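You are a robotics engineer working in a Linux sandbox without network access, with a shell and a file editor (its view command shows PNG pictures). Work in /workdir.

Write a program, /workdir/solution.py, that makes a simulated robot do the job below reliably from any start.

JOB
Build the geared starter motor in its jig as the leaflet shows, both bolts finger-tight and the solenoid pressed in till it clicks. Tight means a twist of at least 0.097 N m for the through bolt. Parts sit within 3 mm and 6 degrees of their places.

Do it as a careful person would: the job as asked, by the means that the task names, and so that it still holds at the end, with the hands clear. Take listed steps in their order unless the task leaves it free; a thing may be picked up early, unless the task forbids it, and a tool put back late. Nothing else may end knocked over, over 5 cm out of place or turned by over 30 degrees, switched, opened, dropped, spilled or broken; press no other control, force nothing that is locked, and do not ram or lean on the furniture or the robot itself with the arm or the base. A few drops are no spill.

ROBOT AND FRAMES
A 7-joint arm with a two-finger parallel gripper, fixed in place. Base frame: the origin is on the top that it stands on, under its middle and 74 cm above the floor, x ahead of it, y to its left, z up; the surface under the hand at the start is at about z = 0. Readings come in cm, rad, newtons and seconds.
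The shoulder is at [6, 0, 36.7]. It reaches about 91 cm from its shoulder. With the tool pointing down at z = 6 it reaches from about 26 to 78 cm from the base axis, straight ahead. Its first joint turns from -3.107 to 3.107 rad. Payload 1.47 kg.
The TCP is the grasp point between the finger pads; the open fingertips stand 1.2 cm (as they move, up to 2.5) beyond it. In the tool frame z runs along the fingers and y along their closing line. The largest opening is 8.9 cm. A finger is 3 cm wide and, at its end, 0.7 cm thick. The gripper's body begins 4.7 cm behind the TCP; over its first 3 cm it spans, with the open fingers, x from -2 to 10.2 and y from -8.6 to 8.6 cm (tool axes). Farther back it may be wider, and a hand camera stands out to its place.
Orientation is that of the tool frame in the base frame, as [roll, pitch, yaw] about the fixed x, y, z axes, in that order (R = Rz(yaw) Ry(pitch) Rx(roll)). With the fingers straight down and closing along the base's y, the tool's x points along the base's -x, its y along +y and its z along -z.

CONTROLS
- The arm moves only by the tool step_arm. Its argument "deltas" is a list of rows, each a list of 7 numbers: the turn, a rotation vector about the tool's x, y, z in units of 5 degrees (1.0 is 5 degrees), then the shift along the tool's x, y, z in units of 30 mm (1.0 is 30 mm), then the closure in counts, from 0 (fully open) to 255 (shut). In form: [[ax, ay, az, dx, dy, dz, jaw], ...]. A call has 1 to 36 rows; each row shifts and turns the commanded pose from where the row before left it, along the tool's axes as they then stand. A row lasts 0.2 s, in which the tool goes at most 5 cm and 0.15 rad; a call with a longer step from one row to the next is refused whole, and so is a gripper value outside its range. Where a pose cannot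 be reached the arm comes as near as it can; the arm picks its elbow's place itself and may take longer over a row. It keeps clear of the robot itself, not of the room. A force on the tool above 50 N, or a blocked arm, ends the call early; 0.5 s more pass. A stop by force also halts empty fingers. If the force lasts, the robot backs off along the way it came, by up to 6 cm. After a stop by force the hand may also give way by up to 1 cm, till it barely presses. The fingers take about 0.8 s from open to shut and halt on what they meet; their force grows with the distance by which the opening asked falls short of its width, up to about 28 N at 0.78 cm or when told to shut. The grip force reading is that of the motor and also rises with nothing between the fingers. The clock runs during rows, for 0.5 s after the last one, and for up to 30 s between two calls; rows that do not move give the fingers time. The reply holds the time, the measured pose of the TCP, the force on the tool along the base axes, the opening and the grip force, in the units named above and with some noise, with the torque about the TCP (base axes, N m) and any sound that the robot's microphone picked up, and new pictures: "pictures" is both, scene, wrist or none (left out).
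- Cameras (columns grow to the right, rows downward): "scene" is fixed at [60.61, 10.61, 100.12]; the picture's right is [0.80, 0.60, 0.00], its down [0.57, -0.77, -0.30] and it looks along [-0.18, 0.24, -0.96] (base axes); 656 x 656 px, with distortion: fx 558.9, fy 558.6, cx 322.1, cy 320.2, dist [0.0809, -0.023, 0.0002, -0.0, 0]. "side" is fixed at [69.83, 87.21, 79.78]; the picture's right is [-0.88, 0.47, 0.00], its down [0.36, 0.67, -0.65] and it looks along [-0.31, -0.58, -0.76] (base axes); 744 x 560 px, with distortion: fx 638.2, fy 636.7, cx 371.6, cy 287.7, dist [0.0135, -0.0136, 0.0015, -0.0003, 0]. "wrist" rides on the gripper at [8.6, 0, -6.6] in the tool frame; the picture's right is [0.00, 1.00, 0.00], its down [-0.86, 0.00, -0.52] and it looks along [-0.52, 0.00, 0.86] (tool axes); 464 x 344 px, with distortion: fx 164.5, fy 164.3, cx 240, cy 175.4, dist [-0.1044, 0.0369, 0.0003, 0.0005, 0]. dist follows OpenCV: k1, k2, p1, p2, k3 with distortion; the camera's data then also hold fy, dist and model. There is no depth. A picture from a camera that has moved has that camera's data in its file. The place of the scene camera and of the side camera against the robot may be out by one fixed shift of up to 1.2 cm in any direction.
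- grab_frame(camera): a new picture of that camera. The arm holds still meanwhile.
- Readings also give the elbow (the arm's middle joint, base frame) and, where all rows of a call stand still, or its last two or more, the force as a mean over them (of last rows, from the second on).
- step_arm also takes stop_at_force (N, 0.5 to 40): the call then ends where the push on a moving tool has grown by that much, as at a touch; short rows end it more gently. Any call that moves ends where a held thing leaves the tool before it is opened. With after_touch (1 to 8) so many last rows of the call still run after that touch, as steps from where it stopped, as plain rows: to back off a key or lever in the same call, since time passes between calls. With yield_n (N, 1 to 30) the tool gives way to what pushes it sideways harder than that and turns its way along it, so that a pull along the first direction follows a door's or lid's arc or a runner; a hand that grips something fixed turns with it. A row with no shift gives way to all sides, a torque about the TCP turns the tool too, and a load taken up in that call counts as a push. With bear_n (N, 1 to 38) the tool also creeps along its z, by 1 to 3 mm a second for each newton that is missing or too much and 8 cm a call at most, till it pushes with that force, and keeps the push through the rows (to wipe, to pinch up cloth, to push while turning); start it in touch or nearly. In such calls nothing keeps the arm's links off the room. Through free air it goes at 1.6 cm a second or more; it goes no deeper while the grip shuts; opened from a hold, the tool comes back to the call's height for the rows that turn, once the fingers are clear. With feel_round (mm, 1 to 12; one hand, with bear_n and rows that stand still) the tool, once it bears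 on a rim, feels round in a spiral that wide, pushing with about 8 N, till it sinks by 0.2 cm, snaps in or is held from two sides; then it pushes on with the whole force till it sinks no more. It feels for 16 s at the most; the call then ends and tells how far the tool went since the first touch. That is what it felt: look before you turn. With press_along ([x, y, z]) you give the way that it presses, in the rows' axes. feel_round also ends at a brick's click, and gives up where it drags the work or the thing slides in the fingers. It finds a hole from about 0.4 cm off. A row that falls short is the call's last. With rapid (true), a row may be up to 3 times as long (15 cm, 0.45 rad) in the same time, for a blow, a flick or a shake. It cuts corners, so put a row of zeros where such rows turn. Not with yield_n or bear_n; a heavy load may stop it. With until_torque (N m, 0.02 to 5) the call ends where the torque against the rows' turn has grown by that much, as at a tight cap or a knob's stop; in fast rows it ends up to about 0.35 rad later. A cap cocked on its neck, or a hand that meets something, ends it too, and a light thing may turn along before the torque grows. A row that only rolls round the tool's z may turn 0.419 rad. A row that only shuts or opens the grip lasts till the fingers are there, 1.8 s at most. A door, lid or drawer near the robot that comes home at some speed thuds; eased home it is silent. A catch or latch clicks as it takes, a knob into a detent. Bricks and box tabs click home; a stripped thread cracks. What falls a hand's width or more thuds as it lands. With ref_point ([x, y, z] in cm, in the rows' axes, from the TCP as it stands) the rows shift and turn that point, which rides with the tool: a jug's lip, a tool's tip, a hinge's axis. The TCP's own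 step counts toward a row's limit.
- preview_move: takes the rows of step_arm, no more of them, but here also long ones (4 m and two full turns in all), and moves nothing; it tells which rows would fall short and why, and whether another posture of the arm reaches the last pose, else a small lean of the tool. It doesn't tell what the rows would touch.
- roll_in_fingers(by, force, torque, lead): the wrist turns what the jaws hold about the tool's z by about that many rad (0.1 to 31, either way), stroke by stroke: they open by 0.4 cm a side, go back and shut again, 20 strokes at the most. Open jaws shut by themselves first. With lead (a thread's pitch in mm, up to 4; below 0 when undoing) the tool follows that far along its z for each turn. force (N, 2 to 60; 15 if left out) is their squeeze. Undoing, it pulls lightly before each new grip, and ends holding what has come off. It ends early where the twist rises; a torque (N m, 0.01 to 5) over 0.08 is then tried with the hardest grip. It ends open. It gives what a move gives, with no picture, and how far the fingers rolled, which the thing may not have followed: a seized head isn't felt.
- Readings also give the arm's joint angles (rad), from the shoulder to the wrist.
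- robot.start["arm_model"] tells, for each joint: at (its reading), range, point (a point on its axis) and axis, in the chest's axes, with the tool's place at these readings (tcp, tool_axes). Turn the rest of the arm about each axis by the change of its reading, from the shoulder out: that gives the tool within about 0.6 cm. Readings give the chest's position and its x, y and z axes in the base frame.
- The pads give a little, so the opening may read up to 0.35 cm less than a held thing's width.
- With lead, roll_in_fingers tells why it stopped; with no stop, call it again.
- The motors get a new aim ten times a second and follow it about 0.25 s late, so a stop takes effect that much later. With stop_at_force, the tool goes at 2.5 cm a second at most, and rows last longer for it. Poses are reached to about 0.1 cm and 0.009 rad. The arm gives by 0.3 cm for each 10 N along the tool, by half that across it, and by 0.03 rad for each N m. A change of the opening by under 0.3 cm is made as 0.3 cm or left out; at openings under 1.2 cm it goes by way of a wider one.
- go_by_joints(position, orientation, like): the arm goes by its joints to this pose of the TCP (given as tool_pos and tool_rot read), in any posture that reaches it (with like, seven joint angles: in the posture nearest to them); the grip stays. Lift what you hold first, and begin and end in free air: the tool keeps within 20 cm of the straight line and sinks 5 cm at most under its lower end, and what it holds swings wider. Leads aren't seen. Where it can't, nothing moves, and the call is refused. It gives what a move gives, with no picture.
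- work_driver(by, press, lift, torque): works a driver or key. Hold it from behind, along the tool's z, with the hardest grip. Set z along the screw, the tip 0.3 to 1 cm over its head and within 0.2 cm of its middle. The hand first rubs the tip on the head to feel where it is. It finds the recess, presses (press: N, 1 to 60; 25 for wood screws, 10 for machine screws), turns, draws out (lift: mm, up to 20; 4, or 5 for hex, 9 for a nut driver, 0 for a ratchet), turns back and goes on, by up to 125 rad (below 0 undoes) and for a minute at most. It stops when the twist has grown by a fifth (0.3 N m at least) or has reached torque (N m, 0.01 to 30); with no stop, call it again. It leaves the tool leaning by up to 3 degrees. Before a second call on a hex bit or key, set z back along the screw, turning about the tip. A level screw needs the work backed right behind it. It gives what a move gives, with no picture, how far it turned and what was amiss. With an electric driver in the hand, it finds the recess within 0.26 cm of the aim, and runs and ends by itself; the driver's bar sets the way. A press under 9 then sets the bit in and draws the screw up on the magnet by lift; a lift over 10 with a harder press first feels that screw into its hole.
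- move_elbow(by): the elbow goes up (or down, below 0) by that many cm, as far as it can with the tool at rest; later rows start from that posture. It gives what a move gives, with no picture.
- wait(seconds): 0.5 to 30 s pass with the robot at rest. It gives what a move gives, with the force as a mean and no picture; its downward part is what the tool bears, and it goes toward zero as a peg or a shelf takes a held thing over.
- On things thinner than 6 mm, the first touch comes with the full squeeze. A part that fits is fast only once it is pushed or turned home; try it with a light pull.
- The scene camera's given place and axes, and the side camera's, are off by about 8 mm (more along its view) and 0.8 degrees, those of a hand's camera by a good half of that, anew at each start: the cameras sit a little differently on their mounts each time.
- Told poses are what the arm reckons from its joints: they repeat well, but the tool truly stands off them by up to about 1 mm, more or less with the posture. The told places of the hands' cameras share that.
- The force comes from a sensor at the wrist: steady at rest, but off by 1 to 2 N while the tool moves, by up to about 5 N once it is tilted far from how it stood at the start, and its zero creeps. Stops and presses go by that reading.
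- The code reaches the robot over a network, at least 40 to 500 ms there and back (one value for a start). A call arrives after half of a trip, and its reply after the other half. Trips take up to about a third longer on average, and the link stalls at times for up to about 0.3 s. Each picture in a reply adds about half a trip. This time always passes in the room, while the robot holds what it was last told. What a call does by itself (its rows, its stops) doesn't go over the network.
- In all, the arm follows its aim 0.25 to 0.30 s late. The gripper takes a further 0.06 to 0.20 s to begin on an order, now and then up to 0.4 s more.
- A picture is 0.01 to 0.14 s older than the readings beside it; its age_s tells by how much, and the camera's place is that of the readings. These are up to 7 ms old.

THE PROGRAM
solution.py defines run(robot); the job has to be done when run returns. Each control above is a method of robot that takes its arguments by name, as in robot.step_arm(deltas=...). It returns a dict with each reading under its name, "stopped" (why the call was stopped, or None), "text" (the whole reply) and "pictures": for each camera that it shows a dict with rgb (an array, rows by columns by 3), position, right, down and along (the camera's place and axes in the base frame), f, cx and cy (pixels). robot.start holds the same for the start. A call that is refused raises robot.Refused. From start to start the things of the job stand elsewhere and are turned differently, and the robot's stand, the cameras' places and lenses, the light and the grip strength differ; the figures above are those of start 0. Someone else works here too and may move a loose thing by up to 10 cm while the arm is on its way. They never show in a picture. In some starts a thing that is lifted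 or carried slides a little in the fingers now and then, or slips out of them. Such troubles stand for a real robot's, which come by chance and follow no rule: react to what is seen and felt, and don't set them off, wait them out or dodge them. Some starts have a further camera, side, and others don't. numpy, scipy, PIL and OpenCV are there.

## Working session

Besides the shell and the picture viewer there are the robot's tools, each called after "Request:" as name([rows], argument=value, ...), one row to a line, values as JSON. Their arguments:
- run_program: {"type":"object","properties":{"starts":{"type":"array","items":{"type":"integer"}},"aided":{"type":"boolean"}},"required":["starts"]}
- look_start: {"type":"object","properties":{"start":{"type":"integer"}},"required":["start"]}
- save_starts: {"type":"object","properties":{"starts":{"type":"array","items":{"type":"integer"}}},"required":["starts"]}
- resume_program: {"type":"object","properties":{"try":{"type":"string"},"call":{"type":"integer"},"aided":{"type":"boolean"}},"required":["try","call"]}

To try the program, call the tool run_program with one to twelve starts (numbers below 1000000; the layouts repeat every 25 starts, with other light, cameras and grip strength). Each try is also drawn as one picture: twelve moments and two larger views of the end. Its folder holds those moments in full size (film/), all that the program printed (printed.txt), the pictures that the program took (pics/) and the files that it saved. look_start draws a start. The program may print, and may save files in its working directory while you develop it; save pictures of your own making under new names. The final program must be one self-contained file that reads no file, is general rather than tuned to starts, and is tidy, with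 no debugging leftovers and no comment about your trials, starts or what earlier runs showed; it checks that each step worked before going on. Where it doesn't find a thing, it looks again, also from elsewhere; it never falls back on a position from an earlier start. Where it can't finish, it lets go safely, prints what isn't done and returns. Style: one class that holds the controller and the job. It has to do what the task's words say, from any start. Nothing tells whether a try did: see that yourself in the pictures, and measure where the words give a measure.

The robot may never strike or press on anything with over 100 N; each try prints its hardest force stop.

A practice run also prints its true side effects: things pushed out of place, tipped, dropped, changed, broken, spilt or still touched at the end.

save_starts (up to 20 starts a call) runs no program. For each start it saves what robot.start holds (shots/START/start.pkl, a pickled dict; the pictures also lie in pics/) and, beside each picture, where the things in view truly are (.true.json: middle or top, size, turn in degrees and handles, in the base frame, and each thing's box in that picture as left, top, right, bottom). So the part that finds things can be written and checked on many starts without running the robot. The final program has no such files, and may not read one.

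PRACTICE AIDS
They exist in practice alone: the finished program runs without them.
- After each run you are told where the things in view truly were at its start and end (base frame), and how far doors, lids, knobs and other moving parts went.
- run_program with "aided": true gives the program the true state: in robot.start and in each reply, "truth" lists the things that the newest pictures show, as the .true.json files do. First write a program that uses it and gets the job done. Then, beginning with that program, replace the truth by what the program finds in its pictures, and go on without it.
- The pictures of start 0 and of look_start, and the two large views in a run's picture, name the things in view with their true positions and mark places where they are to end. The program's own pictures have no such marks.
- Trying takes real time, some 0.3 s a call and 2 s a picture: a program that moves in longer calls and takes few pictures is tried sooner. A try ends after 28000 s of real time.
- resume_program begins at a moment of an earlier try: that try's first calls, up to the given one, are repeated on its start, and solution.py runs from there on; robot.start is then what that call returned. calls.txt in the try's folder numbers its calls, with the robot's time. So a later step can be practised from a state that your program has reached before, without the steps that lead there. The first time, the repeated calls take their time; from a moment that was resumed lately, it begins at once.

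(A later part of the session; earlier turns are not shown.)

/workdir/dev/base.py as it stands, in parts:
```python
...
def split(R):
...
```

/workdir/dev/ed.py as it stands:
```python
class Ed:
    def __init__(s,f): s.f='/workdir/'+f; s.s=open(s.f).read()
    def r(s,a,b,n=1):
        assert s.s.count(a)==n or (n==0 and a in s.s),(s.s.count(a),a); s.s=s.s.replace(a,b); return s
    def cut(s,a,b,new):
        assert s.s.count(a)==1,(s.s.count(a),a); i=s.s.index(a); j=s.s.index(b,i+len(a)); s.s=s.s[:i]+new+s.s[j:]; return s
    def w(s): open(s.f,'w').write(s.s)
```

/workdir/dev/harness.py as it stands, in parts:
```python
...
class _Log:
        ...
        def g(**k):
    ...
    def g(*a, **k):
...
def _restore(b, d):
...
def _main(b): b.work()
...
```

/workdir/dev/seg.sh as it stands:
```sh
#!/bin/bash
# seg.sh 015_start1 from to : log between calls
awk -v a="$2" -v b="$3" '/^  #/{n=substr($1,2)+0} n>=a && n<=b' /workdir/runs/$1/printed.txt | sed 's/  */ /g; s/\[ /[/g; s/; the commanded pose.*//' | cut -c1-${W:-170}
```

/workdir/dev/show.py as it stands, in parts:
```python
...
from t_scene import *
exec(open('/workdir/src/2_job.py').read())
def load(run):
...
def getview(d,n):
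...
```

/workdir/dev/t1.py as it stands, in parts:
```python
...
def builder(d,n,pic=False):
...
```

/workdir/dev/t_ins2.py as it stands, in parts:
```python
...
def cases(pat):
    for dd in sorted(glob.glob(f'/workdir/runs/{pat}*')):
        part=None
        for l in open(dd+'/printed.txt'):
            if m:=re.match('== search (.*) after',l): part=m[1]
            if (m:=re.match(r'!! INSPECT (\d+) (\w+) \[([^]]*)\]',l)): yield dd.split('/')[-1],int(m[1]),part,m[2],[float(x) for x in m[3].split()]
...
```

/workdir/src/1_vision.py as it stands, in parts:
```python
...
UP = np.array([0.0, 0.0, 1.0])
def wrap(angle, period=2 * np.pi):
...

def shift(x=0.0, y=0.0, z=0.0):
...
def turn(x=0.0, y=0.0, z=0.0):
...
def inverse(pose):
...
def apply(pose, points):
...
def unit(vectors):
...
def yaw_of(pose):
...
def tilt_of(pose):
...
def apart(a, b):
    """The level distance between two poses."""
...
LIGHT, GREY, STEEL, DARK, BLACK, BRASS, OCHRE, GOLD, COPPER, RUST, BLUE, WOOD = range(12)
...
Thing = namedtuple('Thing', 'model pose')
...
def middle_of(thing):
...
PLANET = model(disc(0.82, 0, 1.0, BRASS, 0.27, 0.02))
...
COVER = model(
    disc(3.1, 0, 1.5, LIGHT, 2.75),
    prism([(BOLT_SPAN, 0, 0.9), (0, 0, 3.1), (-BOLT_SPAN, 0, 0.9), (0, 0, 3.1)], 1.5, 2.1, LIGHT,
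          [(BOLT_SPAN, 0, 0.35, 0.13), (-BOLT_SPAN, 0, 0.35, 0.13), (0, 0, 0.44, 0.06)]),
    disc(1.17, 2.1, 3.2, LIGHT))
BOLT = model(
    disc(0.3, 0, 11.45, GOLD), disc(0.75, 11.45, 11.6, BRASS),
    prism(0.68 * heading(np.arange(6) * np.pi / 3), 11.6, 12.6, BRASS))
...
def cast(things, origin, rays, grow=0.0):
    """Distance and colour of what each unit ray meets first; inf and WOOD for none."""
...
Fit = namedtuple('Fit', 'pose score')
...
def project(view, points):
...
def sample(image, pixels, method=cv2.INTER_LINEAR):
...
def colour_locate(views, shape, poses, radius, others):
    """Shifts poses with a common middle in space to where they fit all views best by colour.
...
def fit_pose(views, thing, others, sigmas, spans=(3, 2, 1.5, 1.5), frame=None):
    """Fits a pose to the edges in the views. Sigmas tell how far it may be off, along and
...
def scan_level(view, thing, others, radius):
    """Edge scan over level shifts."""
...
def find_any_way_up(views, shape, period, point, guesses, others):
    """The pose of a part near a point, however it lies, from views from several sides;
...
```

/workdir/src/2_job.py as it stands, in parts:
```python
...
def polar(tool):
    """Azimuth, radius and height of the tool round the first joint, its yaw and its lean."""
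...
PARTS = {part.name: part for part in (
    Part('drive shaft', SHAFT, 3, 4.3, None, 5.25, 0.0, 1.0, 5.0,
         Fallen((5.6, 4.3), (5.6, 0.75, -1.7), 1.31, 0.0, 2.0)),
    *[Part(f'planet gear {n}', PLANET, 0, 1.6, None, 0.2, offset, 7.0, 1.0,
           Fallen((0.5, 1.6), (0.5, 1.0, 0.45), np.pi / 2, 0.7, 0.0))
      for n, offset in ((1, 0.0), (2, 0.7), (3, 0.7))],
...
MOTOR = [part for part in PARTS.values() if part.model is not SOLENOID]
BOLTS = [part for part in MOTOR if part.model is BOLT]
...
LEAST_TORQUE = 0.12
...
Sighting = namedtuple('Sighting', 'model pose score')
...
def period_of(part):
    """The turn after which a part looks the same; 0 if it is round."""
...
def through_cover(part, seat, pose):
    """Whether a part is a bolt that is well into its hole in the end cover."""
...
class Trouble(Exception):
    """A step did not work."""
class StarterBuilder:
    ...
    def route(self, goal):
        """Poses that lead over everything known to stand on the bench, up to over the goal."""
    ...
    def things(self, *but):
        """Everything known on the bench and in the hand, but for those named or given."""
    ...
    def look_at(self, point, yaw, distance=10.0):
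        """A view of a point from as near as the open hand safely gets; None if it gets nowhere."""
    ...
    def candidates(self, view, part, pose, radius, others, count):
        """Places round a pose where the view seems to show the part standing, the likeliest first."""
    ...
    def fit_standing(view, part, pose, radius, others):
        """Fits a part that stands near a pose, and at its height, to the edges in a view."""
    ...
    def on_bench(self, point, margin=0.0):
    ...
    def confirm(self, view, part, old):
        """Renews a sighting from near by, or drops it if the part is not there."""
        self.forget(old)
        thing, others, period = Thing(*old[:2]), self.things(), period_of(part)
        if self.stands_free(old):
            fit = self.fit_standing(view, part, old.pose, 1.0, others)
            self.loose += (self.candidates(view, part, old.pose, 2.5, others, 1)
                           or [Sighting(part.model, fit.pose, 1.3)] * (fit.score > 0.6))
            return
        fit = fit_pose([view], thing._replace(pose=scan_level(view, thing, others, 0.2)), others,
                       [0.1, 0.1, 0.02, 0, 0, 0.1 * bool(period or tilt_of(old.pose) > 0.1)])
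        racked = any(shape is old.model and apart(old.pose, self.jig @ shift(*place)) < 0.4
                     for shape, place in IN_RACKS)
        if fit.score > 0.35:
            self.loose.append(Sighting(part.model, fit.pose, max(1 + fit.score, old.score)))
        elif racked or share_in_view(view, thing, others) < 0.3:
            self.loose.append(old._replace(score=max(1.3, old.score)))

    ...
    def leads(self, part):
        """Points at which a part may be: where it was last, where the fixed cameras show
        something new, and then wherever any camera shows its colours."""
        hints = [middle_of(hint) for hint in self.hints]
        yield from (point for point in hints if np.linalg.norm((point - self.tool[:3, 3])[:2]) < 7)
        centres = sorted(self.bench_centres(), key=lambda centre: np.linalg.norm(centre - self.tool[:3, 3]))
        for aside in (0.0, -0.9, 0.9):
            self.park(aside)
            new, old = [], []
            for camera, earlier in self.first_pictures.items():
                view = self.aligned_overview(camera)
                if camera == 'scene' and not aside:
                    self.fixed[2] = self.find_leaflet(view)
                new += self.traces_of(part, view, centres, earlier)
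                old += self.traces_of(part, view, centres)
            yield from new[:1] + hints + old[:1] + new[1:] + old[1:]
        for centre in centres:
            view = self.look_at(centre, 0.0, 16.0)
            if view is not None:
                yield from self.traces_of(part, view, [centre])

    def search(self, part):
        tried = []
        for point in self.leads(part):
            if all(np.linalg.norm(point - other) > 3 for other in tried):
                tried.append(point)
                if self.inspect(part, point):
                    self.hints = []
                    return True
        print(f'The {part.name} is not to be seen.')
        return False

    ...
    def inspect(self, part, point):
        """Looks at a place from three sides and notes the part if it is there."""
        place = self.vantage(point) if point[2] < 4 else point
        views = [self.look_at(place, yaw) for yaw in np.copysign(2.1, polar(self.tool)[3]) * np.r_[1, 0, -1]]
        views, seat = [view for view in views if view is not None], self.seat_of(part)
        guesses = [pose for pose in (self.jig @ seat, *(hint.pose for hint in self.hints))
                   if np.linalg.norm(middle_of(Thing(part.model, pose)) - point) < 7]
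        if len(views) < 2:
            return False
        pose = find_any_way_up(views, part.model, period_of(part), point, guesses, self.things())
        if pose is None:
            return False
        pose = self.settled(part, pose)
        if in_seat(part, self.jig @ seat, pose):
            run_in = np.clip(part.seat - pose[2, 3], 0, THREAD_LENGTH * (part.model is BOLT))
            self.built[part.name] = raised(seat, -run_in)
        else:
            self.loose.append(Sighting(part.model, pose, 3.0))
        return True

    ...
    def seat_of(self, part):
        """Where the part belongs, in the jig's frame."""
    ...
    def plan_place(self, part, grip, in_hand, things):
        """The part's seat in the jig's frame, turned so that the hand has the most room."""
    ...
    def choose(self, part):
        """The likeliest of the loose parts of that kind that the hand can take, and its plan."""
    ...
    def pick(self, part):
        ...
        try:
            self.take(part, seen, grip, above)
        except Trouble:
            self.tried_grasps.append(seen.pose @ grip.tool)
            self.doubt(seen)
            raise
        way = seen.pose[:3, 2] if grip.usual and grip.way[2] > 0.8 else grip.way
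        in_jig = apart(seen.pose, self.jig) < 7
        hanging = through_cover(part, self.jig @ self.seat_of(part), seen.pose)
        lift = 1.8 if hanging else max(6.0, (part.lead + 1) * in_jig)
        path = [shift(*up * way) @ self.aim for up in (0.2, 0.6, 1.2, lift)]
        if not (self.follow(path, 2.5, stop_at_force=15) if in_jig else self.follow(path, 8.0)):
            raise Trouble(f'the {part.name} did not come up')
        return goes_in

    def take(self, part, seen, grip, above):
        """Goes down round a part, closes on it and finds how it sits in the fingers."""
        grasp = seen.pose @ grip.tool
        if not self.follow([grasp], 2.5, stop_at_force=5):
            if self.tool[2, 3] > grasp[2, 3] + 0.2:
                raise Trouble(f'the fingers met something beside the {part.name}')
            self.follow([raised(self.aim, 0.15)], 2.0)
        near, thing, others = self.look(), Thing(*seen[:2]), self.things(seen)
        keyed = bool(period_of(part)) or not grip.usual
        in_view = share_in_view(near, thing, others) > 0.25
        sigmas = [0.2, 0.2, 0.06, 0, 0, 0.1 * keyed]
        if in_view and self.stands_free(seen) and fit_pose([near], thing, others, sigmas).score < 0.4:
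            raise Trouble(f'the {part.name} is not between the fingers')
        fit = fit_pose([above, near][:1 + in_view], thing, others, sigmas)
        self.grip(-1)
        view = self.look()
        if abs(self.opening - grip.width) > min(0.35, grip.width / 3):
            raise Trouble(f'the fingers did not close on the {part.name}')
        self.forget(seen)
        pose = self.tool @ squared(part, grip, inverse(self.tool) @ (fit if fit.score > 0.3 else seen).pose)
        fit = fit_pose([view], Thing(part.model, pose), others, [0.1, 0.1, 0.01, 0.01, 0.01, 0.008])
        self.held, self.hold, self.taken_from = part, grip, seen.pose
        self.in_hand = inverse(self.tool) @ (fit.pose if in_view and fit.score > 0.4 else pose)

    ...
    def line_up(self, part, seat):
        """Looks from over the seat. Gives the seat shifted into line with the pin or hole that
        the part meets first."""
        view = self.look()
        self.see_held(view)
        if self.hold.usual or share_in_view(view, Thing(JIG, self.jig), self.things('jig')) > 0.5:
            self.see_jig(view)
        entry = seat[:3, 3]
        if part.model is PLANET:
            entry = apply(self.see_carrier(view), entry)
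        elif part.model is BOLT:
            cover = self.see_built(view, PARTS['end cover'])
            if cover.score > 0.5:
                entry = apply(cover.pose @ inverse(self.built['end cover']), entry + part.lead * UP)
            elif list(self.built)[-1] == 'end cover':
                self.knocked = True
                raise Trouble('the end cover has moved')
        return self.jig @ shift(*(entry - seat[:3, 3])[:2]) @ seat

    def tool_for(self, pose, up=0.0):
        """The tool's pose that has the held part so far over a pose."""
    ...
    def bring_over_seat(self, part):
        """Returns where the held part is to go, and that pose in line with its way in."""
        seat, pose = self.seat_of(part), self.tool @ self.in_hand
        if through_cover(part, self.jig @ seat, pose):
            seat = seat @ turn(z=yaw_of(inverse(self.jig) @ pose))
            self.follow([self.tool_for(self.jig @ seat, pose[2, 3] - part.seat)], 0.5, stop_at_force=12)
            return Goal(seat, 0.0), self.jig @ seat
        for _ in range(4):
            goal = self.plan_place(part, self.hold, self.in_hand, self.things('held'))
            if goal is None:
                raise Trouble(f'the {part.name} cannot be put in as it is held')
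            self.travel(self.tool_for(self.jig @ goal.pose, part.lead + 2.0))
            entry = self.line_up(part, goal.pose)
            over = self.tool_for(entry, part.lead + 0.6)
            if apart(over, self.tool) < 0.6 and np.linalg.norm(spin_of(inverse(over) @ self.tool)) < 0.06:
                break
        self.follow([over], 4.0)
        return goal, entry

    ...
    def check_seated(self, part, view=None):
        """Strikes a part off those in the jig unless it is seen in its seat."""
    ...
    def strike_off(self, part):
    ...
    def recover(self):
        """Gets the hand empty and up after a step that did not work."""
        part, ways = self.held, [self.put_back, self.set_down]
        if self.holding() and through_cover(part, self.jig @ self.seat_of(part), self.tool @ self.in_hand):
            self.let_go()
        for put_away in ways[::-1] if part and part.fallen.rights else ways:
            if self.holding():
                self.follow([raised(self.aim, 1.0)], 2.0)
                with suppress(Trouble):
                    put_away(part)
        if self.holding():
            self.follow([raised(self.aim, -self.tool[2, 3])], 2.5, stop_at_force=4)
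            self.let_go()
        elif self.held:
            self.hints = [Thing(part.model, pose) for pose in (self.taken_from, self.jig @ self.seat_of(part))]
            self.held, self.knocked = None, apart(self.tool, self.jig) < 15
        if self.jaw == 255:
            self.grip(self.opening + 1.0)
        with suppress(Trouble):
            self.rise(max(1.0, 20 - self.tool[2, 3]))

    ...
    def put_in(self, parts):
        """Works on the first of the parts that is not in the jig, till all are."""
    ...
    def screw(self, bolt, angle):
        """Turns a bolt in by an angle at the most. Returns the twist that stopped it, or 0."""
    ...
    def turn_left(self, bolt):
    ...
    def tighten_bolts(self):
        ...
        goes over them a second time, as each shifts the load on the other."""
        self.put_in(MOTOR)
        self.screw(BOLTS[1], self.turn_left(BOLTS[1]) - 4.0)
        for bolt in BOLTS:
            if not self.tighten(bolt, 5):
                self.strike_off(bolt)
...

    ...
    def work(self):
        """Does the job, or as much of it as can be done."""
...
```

```bash
cd /workdir && W=200 dev/seg.sh 025_start45 186 218 | grep -v "fit jig\|grasp\|LOOSE" | sed 's/ Tz [-0-9.]*//' | cut -c1-160
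```

```text
 #186 t400.5 step delt=7 p [26.64, 5.91, 20.4] F [-0.5, -0.1, -0.5] w 1.2 27.4 e 63
== place through bolt 1 after call 186
 #187 t404.0 step delt=13 p [44.09, -8.6, 33.04] F [-0.7, 0.0, -0.7] w 1.2 28.2 e 66
 #188 t404.9 step delt=1 pict=wrist p [44.09, -8.59, 33.02] F [-0.4, 0.1, -0.5] w 1.2 28.1 e 66
 in hand [1.25 0.04 -14.37 0.14 -5.99 120.01]
 fit end cover 0.94 [46.68 -11.25 14.52 -0.3 -0.36 135.02] d [0.05 -0. -0.01] truth [46.7, -11.3, 16.1] foot 14.5 yaw 135.0 tilt 0
 SEEN end cover [-0.04 -0.04 14.49 -0.04 0.47 -0.15] 0.94
 #189 t406.2 step delt=2 p [44.04, -8.57, 31.63] F [-0.4, 0.0, -0.5] w 1.2 27.8 e 66
 #190 t414.1 step delt=36 stop=8 p [43.96, -8.51, 24.01] F [-0.4, -0.1, -0.4] w 1.2 28.1 e 66
 #191 t418.2 step delt=17 stop=8 p [43.92, -8.5, 20.32] F [-0.4, -0.3, -0.6] w 1.2 27.8 e 66
 GAP 0.28 off [-0.12 0.03]
 #192 t419.7 step delt=2 p [43.92, -8.5, 20.33] F [-0.5, -0.2, -0.1] w 2.0 0.1 e 66
 #193 t421.2 step delt=4 p [43.95, -8.52, 23.14] F [-0.5, 0.0, -0.5] w 2.0 0.1 e 66
 #194 t422.1 step delt=1 pict=wrist p [43.96, -8.52, 23.12] F [-0.5, -0.2, -0.5] w 2.0 0.0 e 66
 fit through bolt 0.40 [43.78 -8.43 6.12 0.2 0.01 137.02] d [-0. 0.01 0. ] truth [43.5, -8.5, 11.9] foot 5.5 yaw 113.0 tilt 4
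 SEEN through bolt 1 [4.01 -0.01 6.1 -0.14 -0.14 1.83] 0.4
!! TROUBLE in place 194 : the through bolt 1 does not sit in its place
Trying again, as the through bolt 1 does not sit in its place.
== recover after call 194
 #195 t423.4 step delt=2 p [43.92, -8.49, 24.12] F [-0.4, -0.3, -0.4] w 2.0 0.0 e 66
== search through bolt 1 after call 195
 #196 t428.2 step delt=17 p [43.62, -8.32, 22.14] F [-0.4, -0.3, -0.2] w 8.89 0.1 e 66
 #197 t429.1 step delt=1 pict=wrist p [43.64, -8.33, 22.17] F [-0.4, -0.2, -0.2] w 8.89 0.0 e 66
 #198 t434.4 step delt=19 p [43.65, -8.27, 22.14] F [-0.5, -0.3, -0.3] w 8.89 0.1 e 66
 #199 t435.2 step delt=1 pict=wrist p [43.64, -8.27, 22.14] F [-0.5, -0.3, -0.3] w 8.89 0.1 e 66
 #200 t440.6 step delt=19 p [43.64, -8.31, 22.12] F [-0.7, 0.1, -0.1] w 8.89 0.1 e 66
 #201 t441.5 step delt=1 pict=wrist p [43.67, -8.35, 22.12] F [-0.4, -0.2, -0.1] w 8.89 0.0 e 66
!! INSPECT 201 True [4. 0. 12.] (array([4.2, 0.2, 11.9]), 4)
== pick through bolt 2 after call 201
 #202 t464.2 step delt=11 p [30.82, 10.28, 17.01] F [-0.3, -0.1, -0.2] w 2.89 0.1 e 66
 #203 t465.1 step delt=1 pict=wrist p [30.85, 10.26, 17.01] F [-0.4, -0.2, -0.2] w 2.89 0.1 e 66
 fit through bolt 0.69 [30.87 10.43 0. 0. 0. 134.32] d [0.03 -0.02 0. ] truth [30.9, 10.4, 6.3] foot 0.0 yaw 135.0 tilt 0
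 #204 t466.7 step delt=1 p [30.87, 10.5, 17.0] F [-0.4, -0.2, -0.2] w 2.89 0.1 e 66
 #205 t468.6 step delt=6 stop=5 p [30.81, 10.44, 14.16] F [-0.4, -0.1, 0.0] w 2.89 0.0 e 66
 #206 t469.5 step delt=1 pict=wrist p [30.82, 10.44, 14.18] F [-0.4, -0.2, -0.1] w 2.89 0.0 e 66
 fit through bolt 0.68 [30.86 10.43 -0.02 0. 0. 134.08] d [-0.01 -0. -0.02] truth [30.9, 10.4, 6.3] foot 0.0 yaw 135.0 tilt 0
 #207 t471.1 step delt=2 p [30.82, 10.44, 14.18] F [-0.5, -0.1, 0.0] w 1.2 28.1 e 66
 #208 t472.0 step delt=1 pict=wrist p [30.82, 10.44, 14.18] F [-0.6, -0.2, -0.1] w 1.2 28.0 e 66
 fit through bolt 0.76 [30.82 10.43 -0.02 -0.05 -0.06 134.31] d [0.01 -0.01 -0. ] truth [30.9, 10.4, 6.3] foot 0.0 yaw 135.0 tilt 0
 #209 t474.2 step delt=7 p [30.85, 10.41, 20.22] F [-0.4, -0.3, -0.6] w 1.2 28.0 e 65
== place through bolt 2 after call 209
 #210 t478.8 step delt=18 p [49.42, -14.12, 32.76] F [-0.5, -0.3, -0.5] w 1.2 28.2 e 66
 #211 t479.7 step delt=1 pict=wrist p [49.41, -14.09, 32.78] F [-0.3, -0.4, -0.6] w 1.2 27.9 e 66
 in hand [0.23 -0.01 -14.19 -0.1 -1.12 60. ]
 fit end cover 0.33 [46.54 -11.45 14.73 0.22 -0.11 136.26] d [-0.11 -0.15 0.21] truth [45.8, -11.4, 16.9] foot 13.6 yaw 131.0 tilt 19
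 SEEN end cover [-0.03 0.18 14.71 -0.23 -0.08 1.13] 0.33
 #212 t481.0 step delt=2 p [49.48, -14.18, 31.42] F [-0.3, -0.4, -0.3] w 1.2 28.0 e 66
 #213 t488.9 step delt=36 stop=8 p [48.69, -14.12, 21.92] F [-0.3, -0.4, -0.3] w 1.2 27.6 e 66
 #214 t490.9 step delt=7 stop=8 p [48.95, -14.22, 19.99] F [0.0, -0.7, 0.2] w 1.2 28.2 e 66
!! TILTED 214
 #215 t492.2 step delt=2 p [48.96, -14.19, 19.94] F [-0.4, -0.7, 0.1] w 2.0 0.3 e 66
 #216 t493.7 step delt=4 p [48.99, -14.16, 23.24] F [-0.2, -0.3, -0.2] w 2.0 0.1 e 66 heard: thud
 #217 t494.6 step delt=1 pict=wrist p [48.98, -14.14, 23.19] F [-0.2, -0.3, -0.3] w 2.0 0.1 e 66
 SEEN through bolt 2 [-4. 0. 5.6 0. 0. -105. ] 0.0
!! TROUBLE in place 217 : the through bolt 2 does not sit in its place
Trying again, as the through bolt 2 does not sit in its place.
== recover after call 217
 #218 t495.9 step delt=2 p [48.97, -14.13, 24.14] F [-0.4, -0.3, -0.2] w 2.0 0.0 e 66
== search through bolt 2 after call 218
```

```bash
cd /workdir/dev; export OMP_NUM_THREADS=1 OPENBLAS_NUM_THREADS=1; python - <<'E'
from t1 import *
d=load('025_start45')
for n in (194,197,201,203,206,208,211,217):
    print(n,[(t['name'][:9],t['centre'],t['tilt'],t['yaw']) for t in d['pics'][n]['truth'] if t['name'] in('end cover','through bolt')])
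b=builder(d,209);P=PARTS['through bolt 2'];g=b.plan_place(P,b.hold,b.in_hand,b.things('held'));goal=b.tool_for(b.jig@g.pose,13)
np.set_printoptions(precision=1,suppress=True)
print(np.array([(inverse(b.jig)@p@b.in_hand)[:3,3] for p in b.route(goal)+[goal]]).T)
E
Z=1.6 C=3 O=0 CROP=80,30,400,330 python show.py 025_start45 194 197 199 201 211 217 2>&1 | tail -3
```

```text
194 [('end cover', [45.8, -11.4, 16.9], 19, 131.0), ('through b', [30.9, 10.4, 6.3], 0, 135.0), ('through b', [43.5, -8.5, 11.9], 4, 113.0)]
197 [('end cover', [45.8, -11.4, 16.9], 19, 131.0), ('through b', [30.9, 10.4, 6.3], 0, 135.0), ('through b', [43.5, -8.5, 11.9], 4, 113.0)]
201 [('end cover', [45.8, -11.4, 16.9], 19, 131.0), ('through b', [30.9, 10.4, 6.3], 0, 135.0), ('through b', [43.5, -8.5, 11.9], 4, 113.0)]
203 [('end cover', [45.8, -11.4, 16.9], 19, 131.0), ('through b', [30.9, 10.4, 6.3], 0, 135.0), ('through b', [43.5, -8.5, 11.9], 4, 113.0)]
206 [('end cover', [45.8, -11.4, 16.9], 19, 131.0), ('through b', [30.9, 10.4, 6.3], 0, 135.0), ('through b', [43.5, -8.5, 11.9], 4, 113.0)]
208 [('end cover', [45.8, -11.4, 16.9], 19, 131.0), ('through b', [30.9, 10.4, 6.3], 0, 135.0), ('through b', [43.5, -8.5, 11.9], 4, 113.0)]
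211 [('end cover', [45.8, -11.4, 16.9], 19, 131.0), ('through b', [49.4, -14.1, 24.9], 0, 31.0), ('through b', [43.5, -8.5, 11.9], 4, 113.0)]
217 [('end cover', [44.6, -12.8, 15.7], 39, 150.0), ('through b', [52.1, -27.0, 0.5], 88, 175.0), ('through b', [42.2, -10.0, 11.5], 23, 124.0)]
[[26.5 24.6 22.7 20.7 18.6 16.5 14.3 12.1  9.8  7.5  5.2  2.9  0.6 -1.7 -4.  -4. ]
 [-4.3 -4.9 -5.4 -5.8 -6.1 -6.2 -6.2 -6.  -5.7 -5.1 -4.5 -3.6 -2.6 -1.4  0.  -0. ]
 [ 9.8  9.8  9.8  9.8  9.8 10.5 11.4 12.3 13.2 14.1 18.8 19.8 19.8 19.8 19.8 18.6]]
```

View /workdir/dev/a.png

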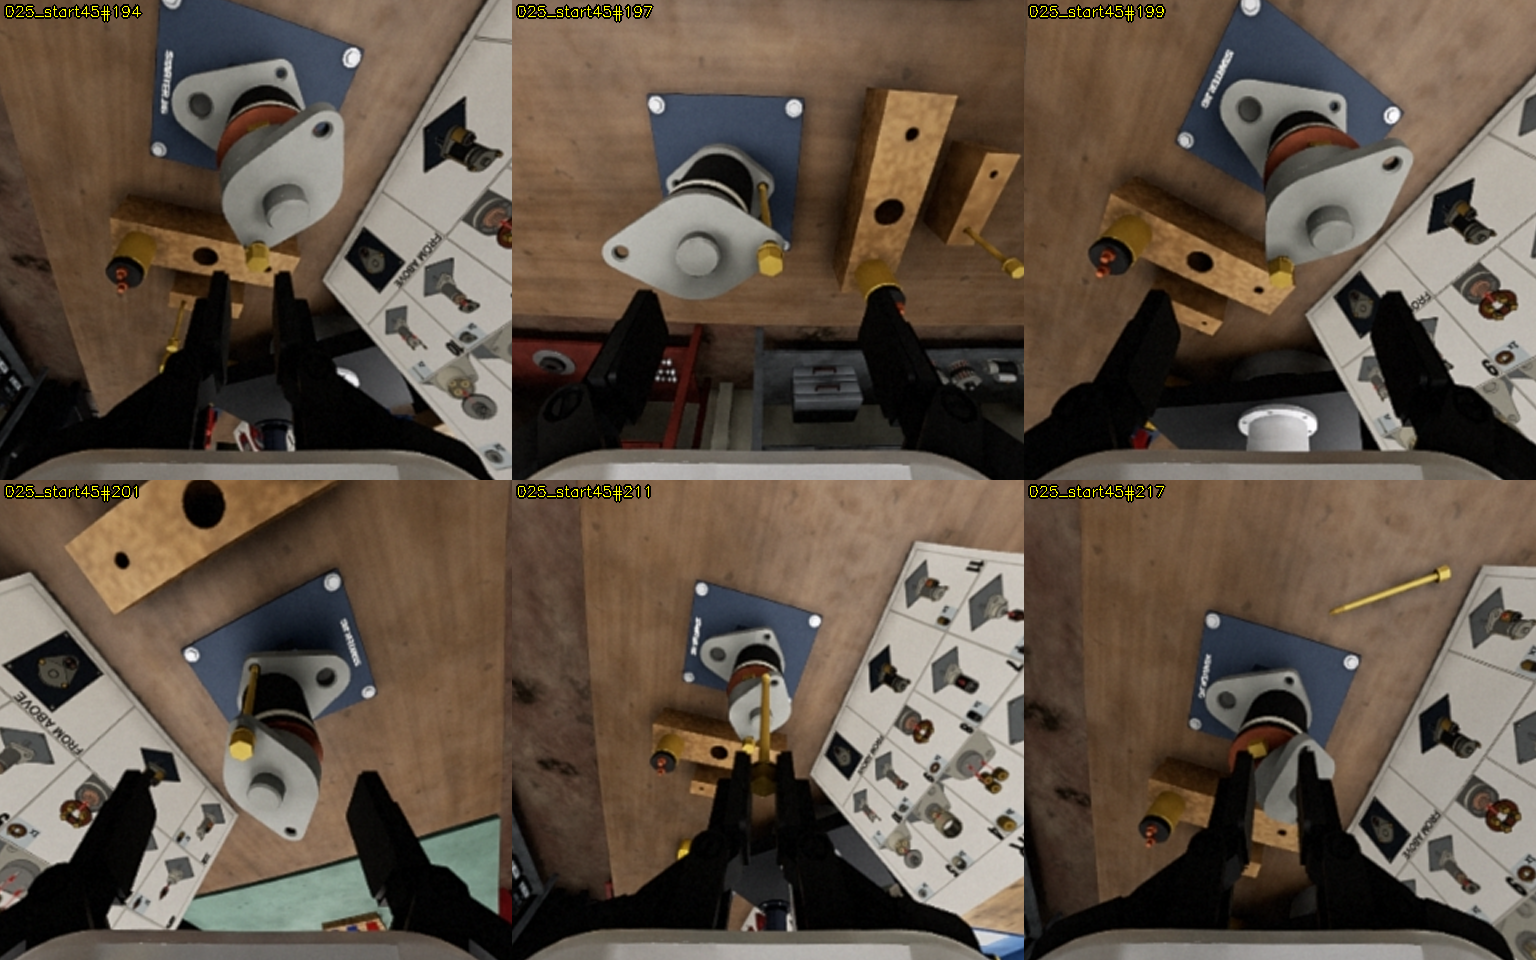

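```bash
cd /workdir/dev; export OMP_NUM_THREADS=1 OPENBLAS_NUM_THREADS=1; cat > t_tip2.py <<'E'
from t1 import *
import re
np.set_printoptions(precision=2,suppress=True)
R=[]
for dd in sorted(glob.glob('/workdir/runs/02[2-9]*')):
    run=dd.split('/')[-1];d=load(run);txt=open(dd+'/printed.txt').read()
    for m in re.finditer(r'== place (through bolt \d) after call (\d+)',txt):
        n=min([k for k in d['pics'] if k>int(m[2])],default=0)
        if not n: continue
        b=builder(d,n,True)
        if not b.held or not b.hold.usual: continue
        view=getview(d,n);pose,eye=b.tool@b.in_hand,view.pose[:3,3];head,tip=apply(pose,12.1*UP),pose[:3,3]
        across=np.cross(unit(tip-head),unit(eye-tip))@b.tool[:3,1];axis,angles=np.sign(across)*b.tool[:3,1],np.arange(-.35,.35,.001)
        tips=head+Rotation.from_rotvec(np.outer(angles,axis)).apply(tip-head);g=sample(view.maps[GOLD],project(view,tips)[None])[0];end=np.argmax(g<.3)
        ys=np.arange(-.7,.71,.02);P=apply(pose,np.outer(np.arange(.8,2.5,.2),UP))[:,None]+ys[:,None]*b.tool[:3,1];w=sample(view.maps[GOLD],project(view,P)).mean(0);w=np.maximum(w-.3,0)
        seg=txt[m.end():];seg=seg[:seg.find('GAP')];st=[(float(x)) for x in re.findall(r'stop=8 p \[[^,]*,[^,]*, ([\d.]+)\].*stopped',seg)]
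        R.append((round((angles[end]-.008)*12.1,2),round((w*ys).sum()/(w.sum()+1e-9),2),run[:3]+'_'+run[9:],n,m[1][-1],[s for s in st if s>25]))
R.sort();print(len(R));print(*[' '.join(map(str,r)) for r in R if abs(r[0])>.09 or abs(r[1])>.07 or r[5] or '45' in r[2]],sep='\n');A=np.array([r[:2] for r in R]);print(np.percentile(A,[5,25,50,75,95],axis=0).T)
E
python t_tip2.py 2>&1 | tail -40; grep -A3 "== place end cover" ../runs/025_start4[0-4]/printed.txt | grep pict | cut -c1-140;  grep -A3 "== pick end cover" ../runs/025_start4[0-4]/printed.txt | grep pict | cut -c1-140
```

```text
58
-4.33 -0.06 025_38 307 2 []
-0.16 -0.03 023_32 226 2 []
-0.11 -0.03 025_39 230 2 []
-0.1 -0.03 023_26 219 2 []
-0.1 -0.02 022_20 346 1 []
-0.1 -0.02 025_44 222 2 []
-0.1 -0.01 024_29 251 2 []
-0.1 0.02 023_26 203 1 []
-0.07 -0.08 023_32 201 1 []
-0.07 -0.02 024_37 276 1 [27.84, 27.84, 27.85, 27.89, 27.96]
-0.02 -0.01 025_45 188 1 []
-0.01 -0.12 025_48 185 1 []
0.01 -0.09 025_48 228 2 []
0.05 0.29 024_37 374 1 []
0.1 -0.06 023_25 204 2 []
0.13 0.02 023_33 246 2 []
0.13 0.03 025_47 199 1 []
0.16 -0.04 025_42 211 2 []
0.23 -0.01 025_45 211 2 []
1.45 -0.04 022_24 286 1 [30.44]
[[-0.1  -0.04  0.01  0.06  0.13]
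 [-0.07 -0.04 -0.02  0.01  0.05]]
../runs/025_start40/printed.txt-  #197 t435.7 step delt=1 pict=wrist p [43.16, -7.8, 23.72] F [0.3, -0.2, -1.1] Tz 0.0 w 2.16 28.1 e 66
../runs/025_start41/printed.txt-  #220 t551.3 step delt=1 pict=wrist p [46.04, 25.13, 24.11] F [1.1, 0.3, -1.4] Tz 0.06 w 2.15 27.9 e 66
../runs/025_start42/printed.txt-  #170 t349.7 step delt=1 pict=wrist p [25.02, -30.92, 23.53] F [0.0, 0.0, -1.2] Tz 0.01 w 2.17 28.5 e 66
../runs/025_start43/printed.txt-  #192 t431.4 step delt=1 pict=wrist p [46.78, -4.27, 23.75] F [-0.3, -0.4, -0.7] Tz 0.0 w 2.16 28.1 e 66
../runs/025_start44/printed.txt-  #186 t410.6 step delt=1 pict=wrist p [46.84, -4.16, 23.74] F [0.3, 0.1, -0.7] Tz 0.01 w 2.16 28.3 e 66
../runs/025_start40/printed.txt-  #189 t419.2 step delt=1 pict=wrist p [71.01, -17.75, 12.34] F [0.1, -0.5, 0.0] Tz 0.0 w 3.81 0.1 e 49
../runs/025_start41/printed.txt-  #212 t534.7 step delt=1 pict=wrist p [77.87, 34.3, 12.14] F [0.7, -1.0, -1.2] Tz 0.07 w 3.8 0.0 e 42
../runs/025_start42/printed.txt-  #162 t333.3 step delt=1 pict=wrist p [38.44, -45.9, 12.19] F [-0.2, -0.2, 0.5] Tz 0.01 w 3.81 0.1 e 58
../runs/025_start43/printed.txt-  #184 t413.4 step delt=1 pict=wrist p [56.06, -14.39, 12.21] F [-0.1, -0.1, 0.1] Tz 0.01 w 3.8 0.0 e 60
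../runs/025_start44/printed.txt-  #178 t394.4 step delt=1 pict=wrist p [71.06, -24.95, 12.28] F [0.2, 0.0, 0.3] Tz 0.0 w 3.81 0.0 e 46
```

```bash
cd /workdir; PYTHONPATH=dev python - <<'E'
from ed import Ed
Ed('src/2_job.py').r('''            fit = self.fit_standing(view, part, old.pose, 1.0, others)
            self.loose += (self.candidates(view, part, old.pose, 2.5, others, 1)
                           or [Sighting(part.model, fit.pose, 1.3)] * (fit.score > 0.6))
            return
''','''            fit = self.fit_standing(view, part, old.pose, 1.0, others)
            outlined = fit.score > (0.6 if part.model is PLANET else 0.45)
            found = (self.candidates(view, part, old.pose, 2.5, others, 1)
                     or [Sighting(part.model, fit.pose, 1.3)] * outlined)
            self.loose += found
            self.hints += [] if found else [thing]
            return
''').r('''        hints = [middle_of(hint) for hint in self.hints]
''','''        hints = [middle_of(hint) for hint in self.hints if hint.model is part.model]
''').r('''            if all(np.linalg.norm(point - other) > 3 for other in tried):
''','''            roofed = cast(self.fixed, point + 6 * UP, UP[None])[0][0] < np.inf
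            if self.on_bench(point, 3) and not roofed and all(np.linalg.norm(point - old) > 3 for old in tried):
''').r('''        views = [self.look_at(place, yaw) for yaw in np.copysign(2.1, polar(self.tool)[3]) * np.r_[1, 0, -1]]
        views, seat = [view for view in views if view is not None], self.seat_of(part)
''','''        views, seat = [], self.seat_of(part)
        for yaw in np.copysign(2.1, polar(self.tool)[3]) * np.r_[1, 0, -1]:
            view = self.look_at(place, yaw)
            if view is not None:
                views.append(view)
            elif self.reply['stopped']:
                break
''').r('''            if cover.score > 0.5:
                entry = apply(cover.pose @ inverse(self.built['end cover']), entry + part.lead * UP)
            elif list(self.built)[-1] == 'end cover':
                self.knocked = True
                raise Trouble('the end cover has moved')
''','''            if cover.score < 0.55:
                self.strike_off(PARTS['end cover'])
                raise Trouble('the end cover has moved')
            entry = apply(cover.pose @ inverse(self.built['end cover']), entry + part.lead * UP)
''').r('''        hanging = through_cover(part, self.jig @ self.seat_of(part), seen.pose)
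        lift = 1.8 if hanging else max(6.0, (part.lead + 1) * in_jig)
        path = [shift(*up * way) @ self.aim for up in (0.2, 0.6, 1.2, lift)]
''','''        lift = max(6.0, (part.lead + 1) * in_jig)
        if self.threaded(part, seen.pose):
            lift = 1.8 if part.model is BOLT else 0.3
        path = [shift(*up * way) @ self.aim for up in (0.2, 0.6, 1.2, lift) if up <= lift]
''').r('''    def take(self, part''','''    def threaded(self, part, pose):
        """Whether a part is a bolt that is through the end cover, or the cover with one through it."""
        if part.model is COVER:
            return apart(pose, self.jig) < 3 and any(bolt.name in self.built for bolt in BOLTS)
        return through_cover(part, self.jig @ self.seat_of(part), pose)

    def take(self, part''').r('''        if through_cover(part, self.jig @ seat, pose):
            seat = seat @ turn(z=yaw_of(inverse(self.jig) @ pose))
''','''        if self.threaded(part, pose):
            yaw = yaw_of(inverse(self.jig) @ pose)
            seat = seat @ turn(z=yaw - wrap(yaw, period_of(part)) if part.folds else yaw)
''').r('''through_cover(part, self.jig @ self.seat_of(part), self.tool @ self.in_hand):''','''self.threaded(part, self.tool @ self.in_hand):''').r('''        self.put_in(MOTOR)
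        self.screw(''','''        self.put_in(MOTOR)
        self.check_seated(PARTS['end cover'])
        self.screw(''').w()
E
sed -i 's/            roofed = cast(self.fixed, point + 6 \* UP, UP\[None\])\[0\]\[0\] < np.inf/            roofed = cast(self.fixed, point + 50 * UP, -UP[None])[0][0] < 44/' src/2_job.py
cd dev; export OMP_NUM_THREADS=1 OPENBLAS_NUM_THREADS=1; python - <<'E' 2>&1 | tail
from t1 import *
np.set_printoptions(precision=2,suppress=True)
d=load('025_start45');b=builder(d,201,True);P=PARTS['end cover'];b.built['through bolt 1']=b.seat_of(BOLTS[0]);b.hints=[];b.strike_off(P)
views=[getview(d,k) for k in (197,199,201)];b.look_at=lambda *a,**k:views.pop(0)
print(b.inspect(P,middle_of(b.hints[0])),middle_of(b.loose[-1]),np.degrees([tilt_of(b.loose[-1].pose),yaw_of(b.loose[-1].pose)]))
s,g,ok=b.choose(P);print(g.usual,ok,polar(s.pose@g.tool),g.way,b.threaded(P,s.pose))
E
```

```text
False [30.85 10.35  6.3 ] [  0.   135.11]
Traceback (most recent call last):
  File "<stdin>", line 6, in <module>
  File "<string>", line 841, in choose
show.Trouble: no end cover is seen where the hand gets at it
```

```bash
cd /workdir/dev; export OMP_NUM_THREADS=1 OPENBLAS_NUM_THREADS=1; cat > t_cov.py <<'E'
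from t1 import *
np.set_printoptions(precision=2,suppress=True)
d=load('025_start45');b=builder(d,201,True);P=PARTS['end cover'];b.built['through bolt 1']=b.seat_of(BOLTS[0]);b.hints=[];b.strike_off(P)
V=[getview(d,k) for k in (197,199,201)];views=V[:];b.look_at=lambda *a,**k:views.pop(0)
f=fit_pose;F=[]
def g(*a,**k):
    r=f(*a,**k);F.append(r);print(middle_of(a[1]),round(np.degrees(tilt_of(a[1].pose))),'->',middle_of(Thing(a[1].model,r.pose)),round(np.degrees(tilt_of(r.pose))),round(np.degrees(yaw_of(r.pose))),round(r.score,2),round(sys._getframe(1).f_locals.get('lead',Fit(0,0)).score,2));return r
find_any_way_up.__globals__['fit_pose']=g
ok=b.inspect(P,middle_of(b.hints[0]));print(ok,middle_of(b.loose[-1]),np.degrees([tilt_of(b.loose[-1].pose),yaw_of(b.loose[-1].pose)]))
if ok: s,g,ok=b.choose(P);print(g.usual,ok,polar(s.pose@g.tool),g.way,b.threaded(P,s.pose))
E
python t_cov.py 2>&1 | tail -12
```

```text
[ 47.02 -13.22  15.84] 91 -> [ 46.98 -13.19  16.08] 93 -24 0.21 0.63
[ 48.06 -12.02  16.48] 61 -> [ 48.06 -12.1   16.37] 66 152 0.23 0.63
[ 47.82 -12.82  15.56] 118 -> [ 47.81 -12.79  15.65] 118 -32 0.28 0.64
[ 46.54 -13.18  16.4 ] 125 -> [ 46.48 -13.11  16.21] 126 155 0.27 0.6
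[ 46.82 -12.9   14.8 ] 120 -> [ 46.92 -12.74  14.77] 120 139 0.32 0.57
[ 45.7  -11.26  16.12] 0 -> [ 45.89 -11.28  16.29] 10 133 0.38 0.36
[ 44.78 -11.08  16.12] 0 -> [ 44.88 -11.03  16.1 ] 2 134 0.26 0.36
[ 46.07 -12.18  16.12] 0 -> [ 45.91 -11.76  16.2 ] 9 -58 0.34 0.36
[ 45.7  -11.26  16.12] 0 -> [ 45.89 -11.28  16.29] 10 133 0.38 0.36
[ 44.78 -11.08  16.12] 0 -> [ 44.88 -11.03  16.1 ] 2 134 0.26 0.36
[ 46.07 -12.18  16.12] 0 -> [ 45.91 -11.76  16.2 ] 9 -58 0.34 0.36
False [30.85 10.35  6.3 ] [  0.   135.11]
```

```bash
cd /workdir/dev; export OMP_NUM_THREADS=1 OPENBLAS_NUM_THREADS=1; python - <<'E' 2>&1 | tail -20
from t1 import *
np.set_printoptions(precision=2,suppress=True)
d=load('025_start45');b=builder(d,201,True);P=PARTS['end cover'];b.built['through bolt 1']=b.seat_of(BOLTS[0]);b.hints=[];b.strike_off(P)
V=[getview(d,k) for k in (197,199,201)];O=b.things();g=b.hints[0].pose
def sh(t,r): print(t,middle_of(Thing(COVER,r.pose)),round(np.degrees(tilt_of(r.pose))),round(np.degrees(yaw_of(r.pose))),round(r.score,2))
for p in [g]+[scan_level(v,Thing(COVER,g),O,2.2) for v in V]:
    r=fit_pose(V,Thing(COVER,p),O,[1,1,1,.4,.4,.3],(16,12,10,8,6,5));sh('coarse',r)
    r=fit_pose(V,Thing(COVER,r.pose),O,[.4,.4,.4,.2,.2,.2],(4,3,3,2,1.5,1.5));sh('   fine',r);T=r.pose if r.score>.6 else None
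    if T is not None: print('colour at truth',colour_locate(V,COVER,[T],.3,O)[0].score)
E
```

```text
coarse [ 45.84 -11.33  16.78] 18 132 0.82
   fine [ 45.85 -11.33  16.78] 18 131 0.88
colour at truth 0.6997236609458923
coarse [ 45.84 -11.33  16.78] 18 132 0.82
   fine [ 45.85 -11.33  16.78] 18 131 0.88
colour at truth 0.6997199058532715
coarse [ 45.84 -11.33  16.78] 18 132 0.82
   fine [ 45.85 -11.33  16.78] 18 131 0.89
colour at truth 0.6997701525688171
coarse [ 45.84 -11.33  16.79] 18 132 0.82
   fine [ 45.85 -11.33  16.78] 18 131 0.88
colour at truth 0.6997209787368774
```

```bash
cd /workdir; PYTHONPATH=dev python - <<'E'
from ed import Ed
Ed('src/1_vision.py').r('''    for pose, view in itertools.product(guesses, views):
''','''    for pose in guesses:
        drawn = fit_pose(views, Thing(shape, pose), others, [1, 1, 1, 0.4, 0.4, 0.3], (16, 12, 10, 8, 6, 5))
        leads.append((Fit(drawn.pose, 0.36), True))
    for pose, view in itertools.product(guesses, views):
''').w()
E
cd dev; export OMP_NUM_THREADS=1 OPENBLAS_NUM_THREADS=1; python t_cov.py 2>&1 | tail -2; cd ..; W=200 dev/seg.sh 025_start38 323 378 | grep -v "fit jig\|grasp\|LOOSE\|pict=" | grep "roll\|!!\|SEEN\|==" | sed 's/ Tz [-0-9.]*//; s/forc.*F \[[^]]*\]//' | cut -c1-160; cat dev/x_drop2.py
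```

```text
True [ 45.85 -11.33  16.78] [ 18.25 131.49]
True True [-0.28 40.49 19.76 -0.54  0.1  -0.3   0.  ] [-0.17 -0.16  0.97] True
!! INSPECT 323 True [-5. -1. 12.] (array([-3.8, -0.5, 12.3]), 6)
== screw through bolt 2 after call 323
 SEEN through bolt 2 [-4.02 -0.05 5.72 -1.1 0.45 50.21] 0.56
 #328 t926.1 roll by=17.0  w 2.16 0.0 e 63 hardest press of base, trunk or arm so far: 62 N stops so far: 9 fingers rolled:
 #329 t985.9 roll by=16.7  w 2.13 0.0 e 63 hardest press of base, trunk or arm so far: 62 N stops so far: 9 fingers rolled: 
== screw through bolt 1 after call 330
 SEEN through bolt 1 [4.01 0.01 5.56 0.01 -0.24 -35.33] 0.57
 #335 t1057.5 roll by=17.0  w 2.0 0.1 e 65 hardest press of base, trunk or arm so far: 62 N stops so far: 9 fingers rolled: 
 #336 t1117.2 roll by=17.0  w 1.92 0.1 e 65 hardest press of base, trunk or arm so far: 62 N stops so far: 9 fingers rolled:
 #337 t1150.7 roll by=6.27  w 1.92 0.0 e 65 hardest press of base, trunk or arm so far: 62 N stops so far: 9 fingers rolled: 
== screw through bolt 2 after call 338
 SEEN through bolt 2 [-4.01 -0.01 5.27 0.05 0.21 48.17] 0.93
 #343 t1189.6 roll by=6.5  w 1.87 0.1 e 63 hardest press of base, trunk or arm so far: 62 N stops so far: 9 fingers rolled
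== screw through bolt 2 after call 344
 SEEN through bolt 2 [-3.99 -0.01 5.2 -0.14 0.01 38.26] 0.78
 #349 t1207.7 roll by=2.5  w 1.92 0.0 e 63 hardest press of base, trunk or arm so far: 62 N stops so far: 9 fingers rolled:
== screw through bolt 2 after call 350
 SEEN through bolt 2 [-4.01 -0.02 5.17 -0.14 0.09 12.27] 0.85
 #355 t1236.4 roll by=2.5  w 1.87 0.1 e 63 hardest press of base, trunk or arm so far: 62 N stops so far: 9 fingers rolled:
== screw through bolt 2 after call 356
 SEEN through bolt 2 [-4.01 -0. 5.1 0.01 0.24 54.67] 1.0
 #361 t1254.7 roll by=2.5  w 1.87 0.1 e 63 hardest press of base, trunk or arm so far: 62 N stops so far: 9 fingers rolled:
== screw through bolt 2 after call 362
 SEEN through bolt 2 [-3.99 -0.02 5.09 -0.14 -0.09 31.2 ] 1.0
 #367 t1274.7 roll by=2.5  w 1.87 0.1 e 63 hardest press of base, trunk or arm so far: 62 N stops so far: 9 fingers rolled
== recover after call 368
== search through bolt 2 after call 369
!! INSPECT 375 True [-4. 0. 11.] (array([-3.9, -0. , 11.3]), 0)
== screw through bolt 2 after call 375
 SEEN through bolt 2 [-4. -0. 5.08 -0.07 -0.07 13.47] 1.0

# dev only: lets go of some parts in the carry, to practise the recovery
_P = dict(default=0.35)
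class _Dropper:
    def __init__(s, r, b): s.r = r; s.b = b; s.start = r.start; s.Refused = r.Refused; s.rng = None; s.plan = {}
    def __getattr__(s, n): return getattr(s.r, n)
    def step_arm(s, deltas, **k):
        b = s.b
        if b.held and not k and len(deltas) > 3 and b.held.name not in s.plan and _G.get('placing'):
            s.rng = s.rng or np.random.default_rng(int(abs(b.jig[0, 3]) * 1e4))
            s.plan[b.held.name] = 1
            if s.rng.random() < _P.get(b.held.name.rstrip(' 123'), _P['default']):
                i = int(s.rng.integers(0, len(deltas))); jaw = jaw_for(b.opening + 2.5)
                print('!! DROPPING', b.held.name, 'call', _G['n'] + 1, 'row', i, 'of', len(deltas))
                s.r.step_arm(deltas=[r if j < i else r[:6] + [jaw] for j, r in enumerate(deltas)][:i + 3] + [[0] * 6 + [jaw]] * 2)
                o = s.r.step_arm(deltas=[[0] * 6 + [255]] * 2); o['stopped'] = 'left'
                return o
        return s.r.step_arm(deltas=deltas, **k)
_wrapm('place', before=lambda *a: _G.update(placing=1)); _wrapm('pick', before=lambda *a: _G.update(placing=0))
def _main(b):
    b.robot = _Dropper(b.robot, b); b.work()
```

```bash
cd /workdir; PYTHONPATH=dev python - <<'E'
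from ed import Ed
Ed('src/2_job.py').r('''        return any(self.screw(bolt, self.turn_left(bolt) + 2.5) >= LEAST_TORQUE and self.turn_left(bolt) < 6
                   for _ in range(tries))
''','''        return any(self.screw(bolt, max(self.turn_left(bolt), 4.0) + 2.5) >= LEAST_TORQUE
                   and self.turn_left(bolt) < 6 for _ in range(tries))
''').w()
E
cat dev/mkres.py; cat mk.sh; sed -n 200,203p runs/025_start45/calls.txt | cut -c1-150
```

```text
import sys,pickle,base64
d=pickle.load(open(f'/workdir/runs/{sys.argv[1]}/dbg.pkl','rb'));n=int(sys.argv[2])
s=d['states'].get(n) or d['pics'][n]['state']
print('import base64\n_ST=pickle.loads(base64.b64decode(%r))'%base64.b64encode(pickle.dumps(s)))
#!/bin/bash
cd /workdir; cat src/1_vision.py src/2_job.py > solution.py
if [ "$1" = dev ]; then cat dev/harness.py >> solution.py; [ -n "$2" ] && cat "$2" >> solution.py; fi
python3 -c "import ast;ast.parse(open('/workdir/solution.py').read())"
200 440.6 s step_arm
201 441.5 s step_arm
202 464.2 s step_arm
203 465.1 s step_arm
```

```bash
cd /workdir; cat >> dev/mkres.py <<'E'
print('''def _main(b):
    _restore(b, _ST); b.find_jig = b.calibrate_hand_camera = lambda: None; b.work()''')
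E
python dev/mkres.py 025_start45 201 > dev/x_res.py; ./mk.sh dev dev/x_res.py; cd dev; export OMP_NUM_THREADS=1 OPENBLAS_NUM_THREADS=1; (nohup python t_ins2.py 021,022,023,024,025 shaft planet ring shield arma casing brush cover solen > /tmp/ins.txt 2>&1 &)
```

```text
(no output)
```

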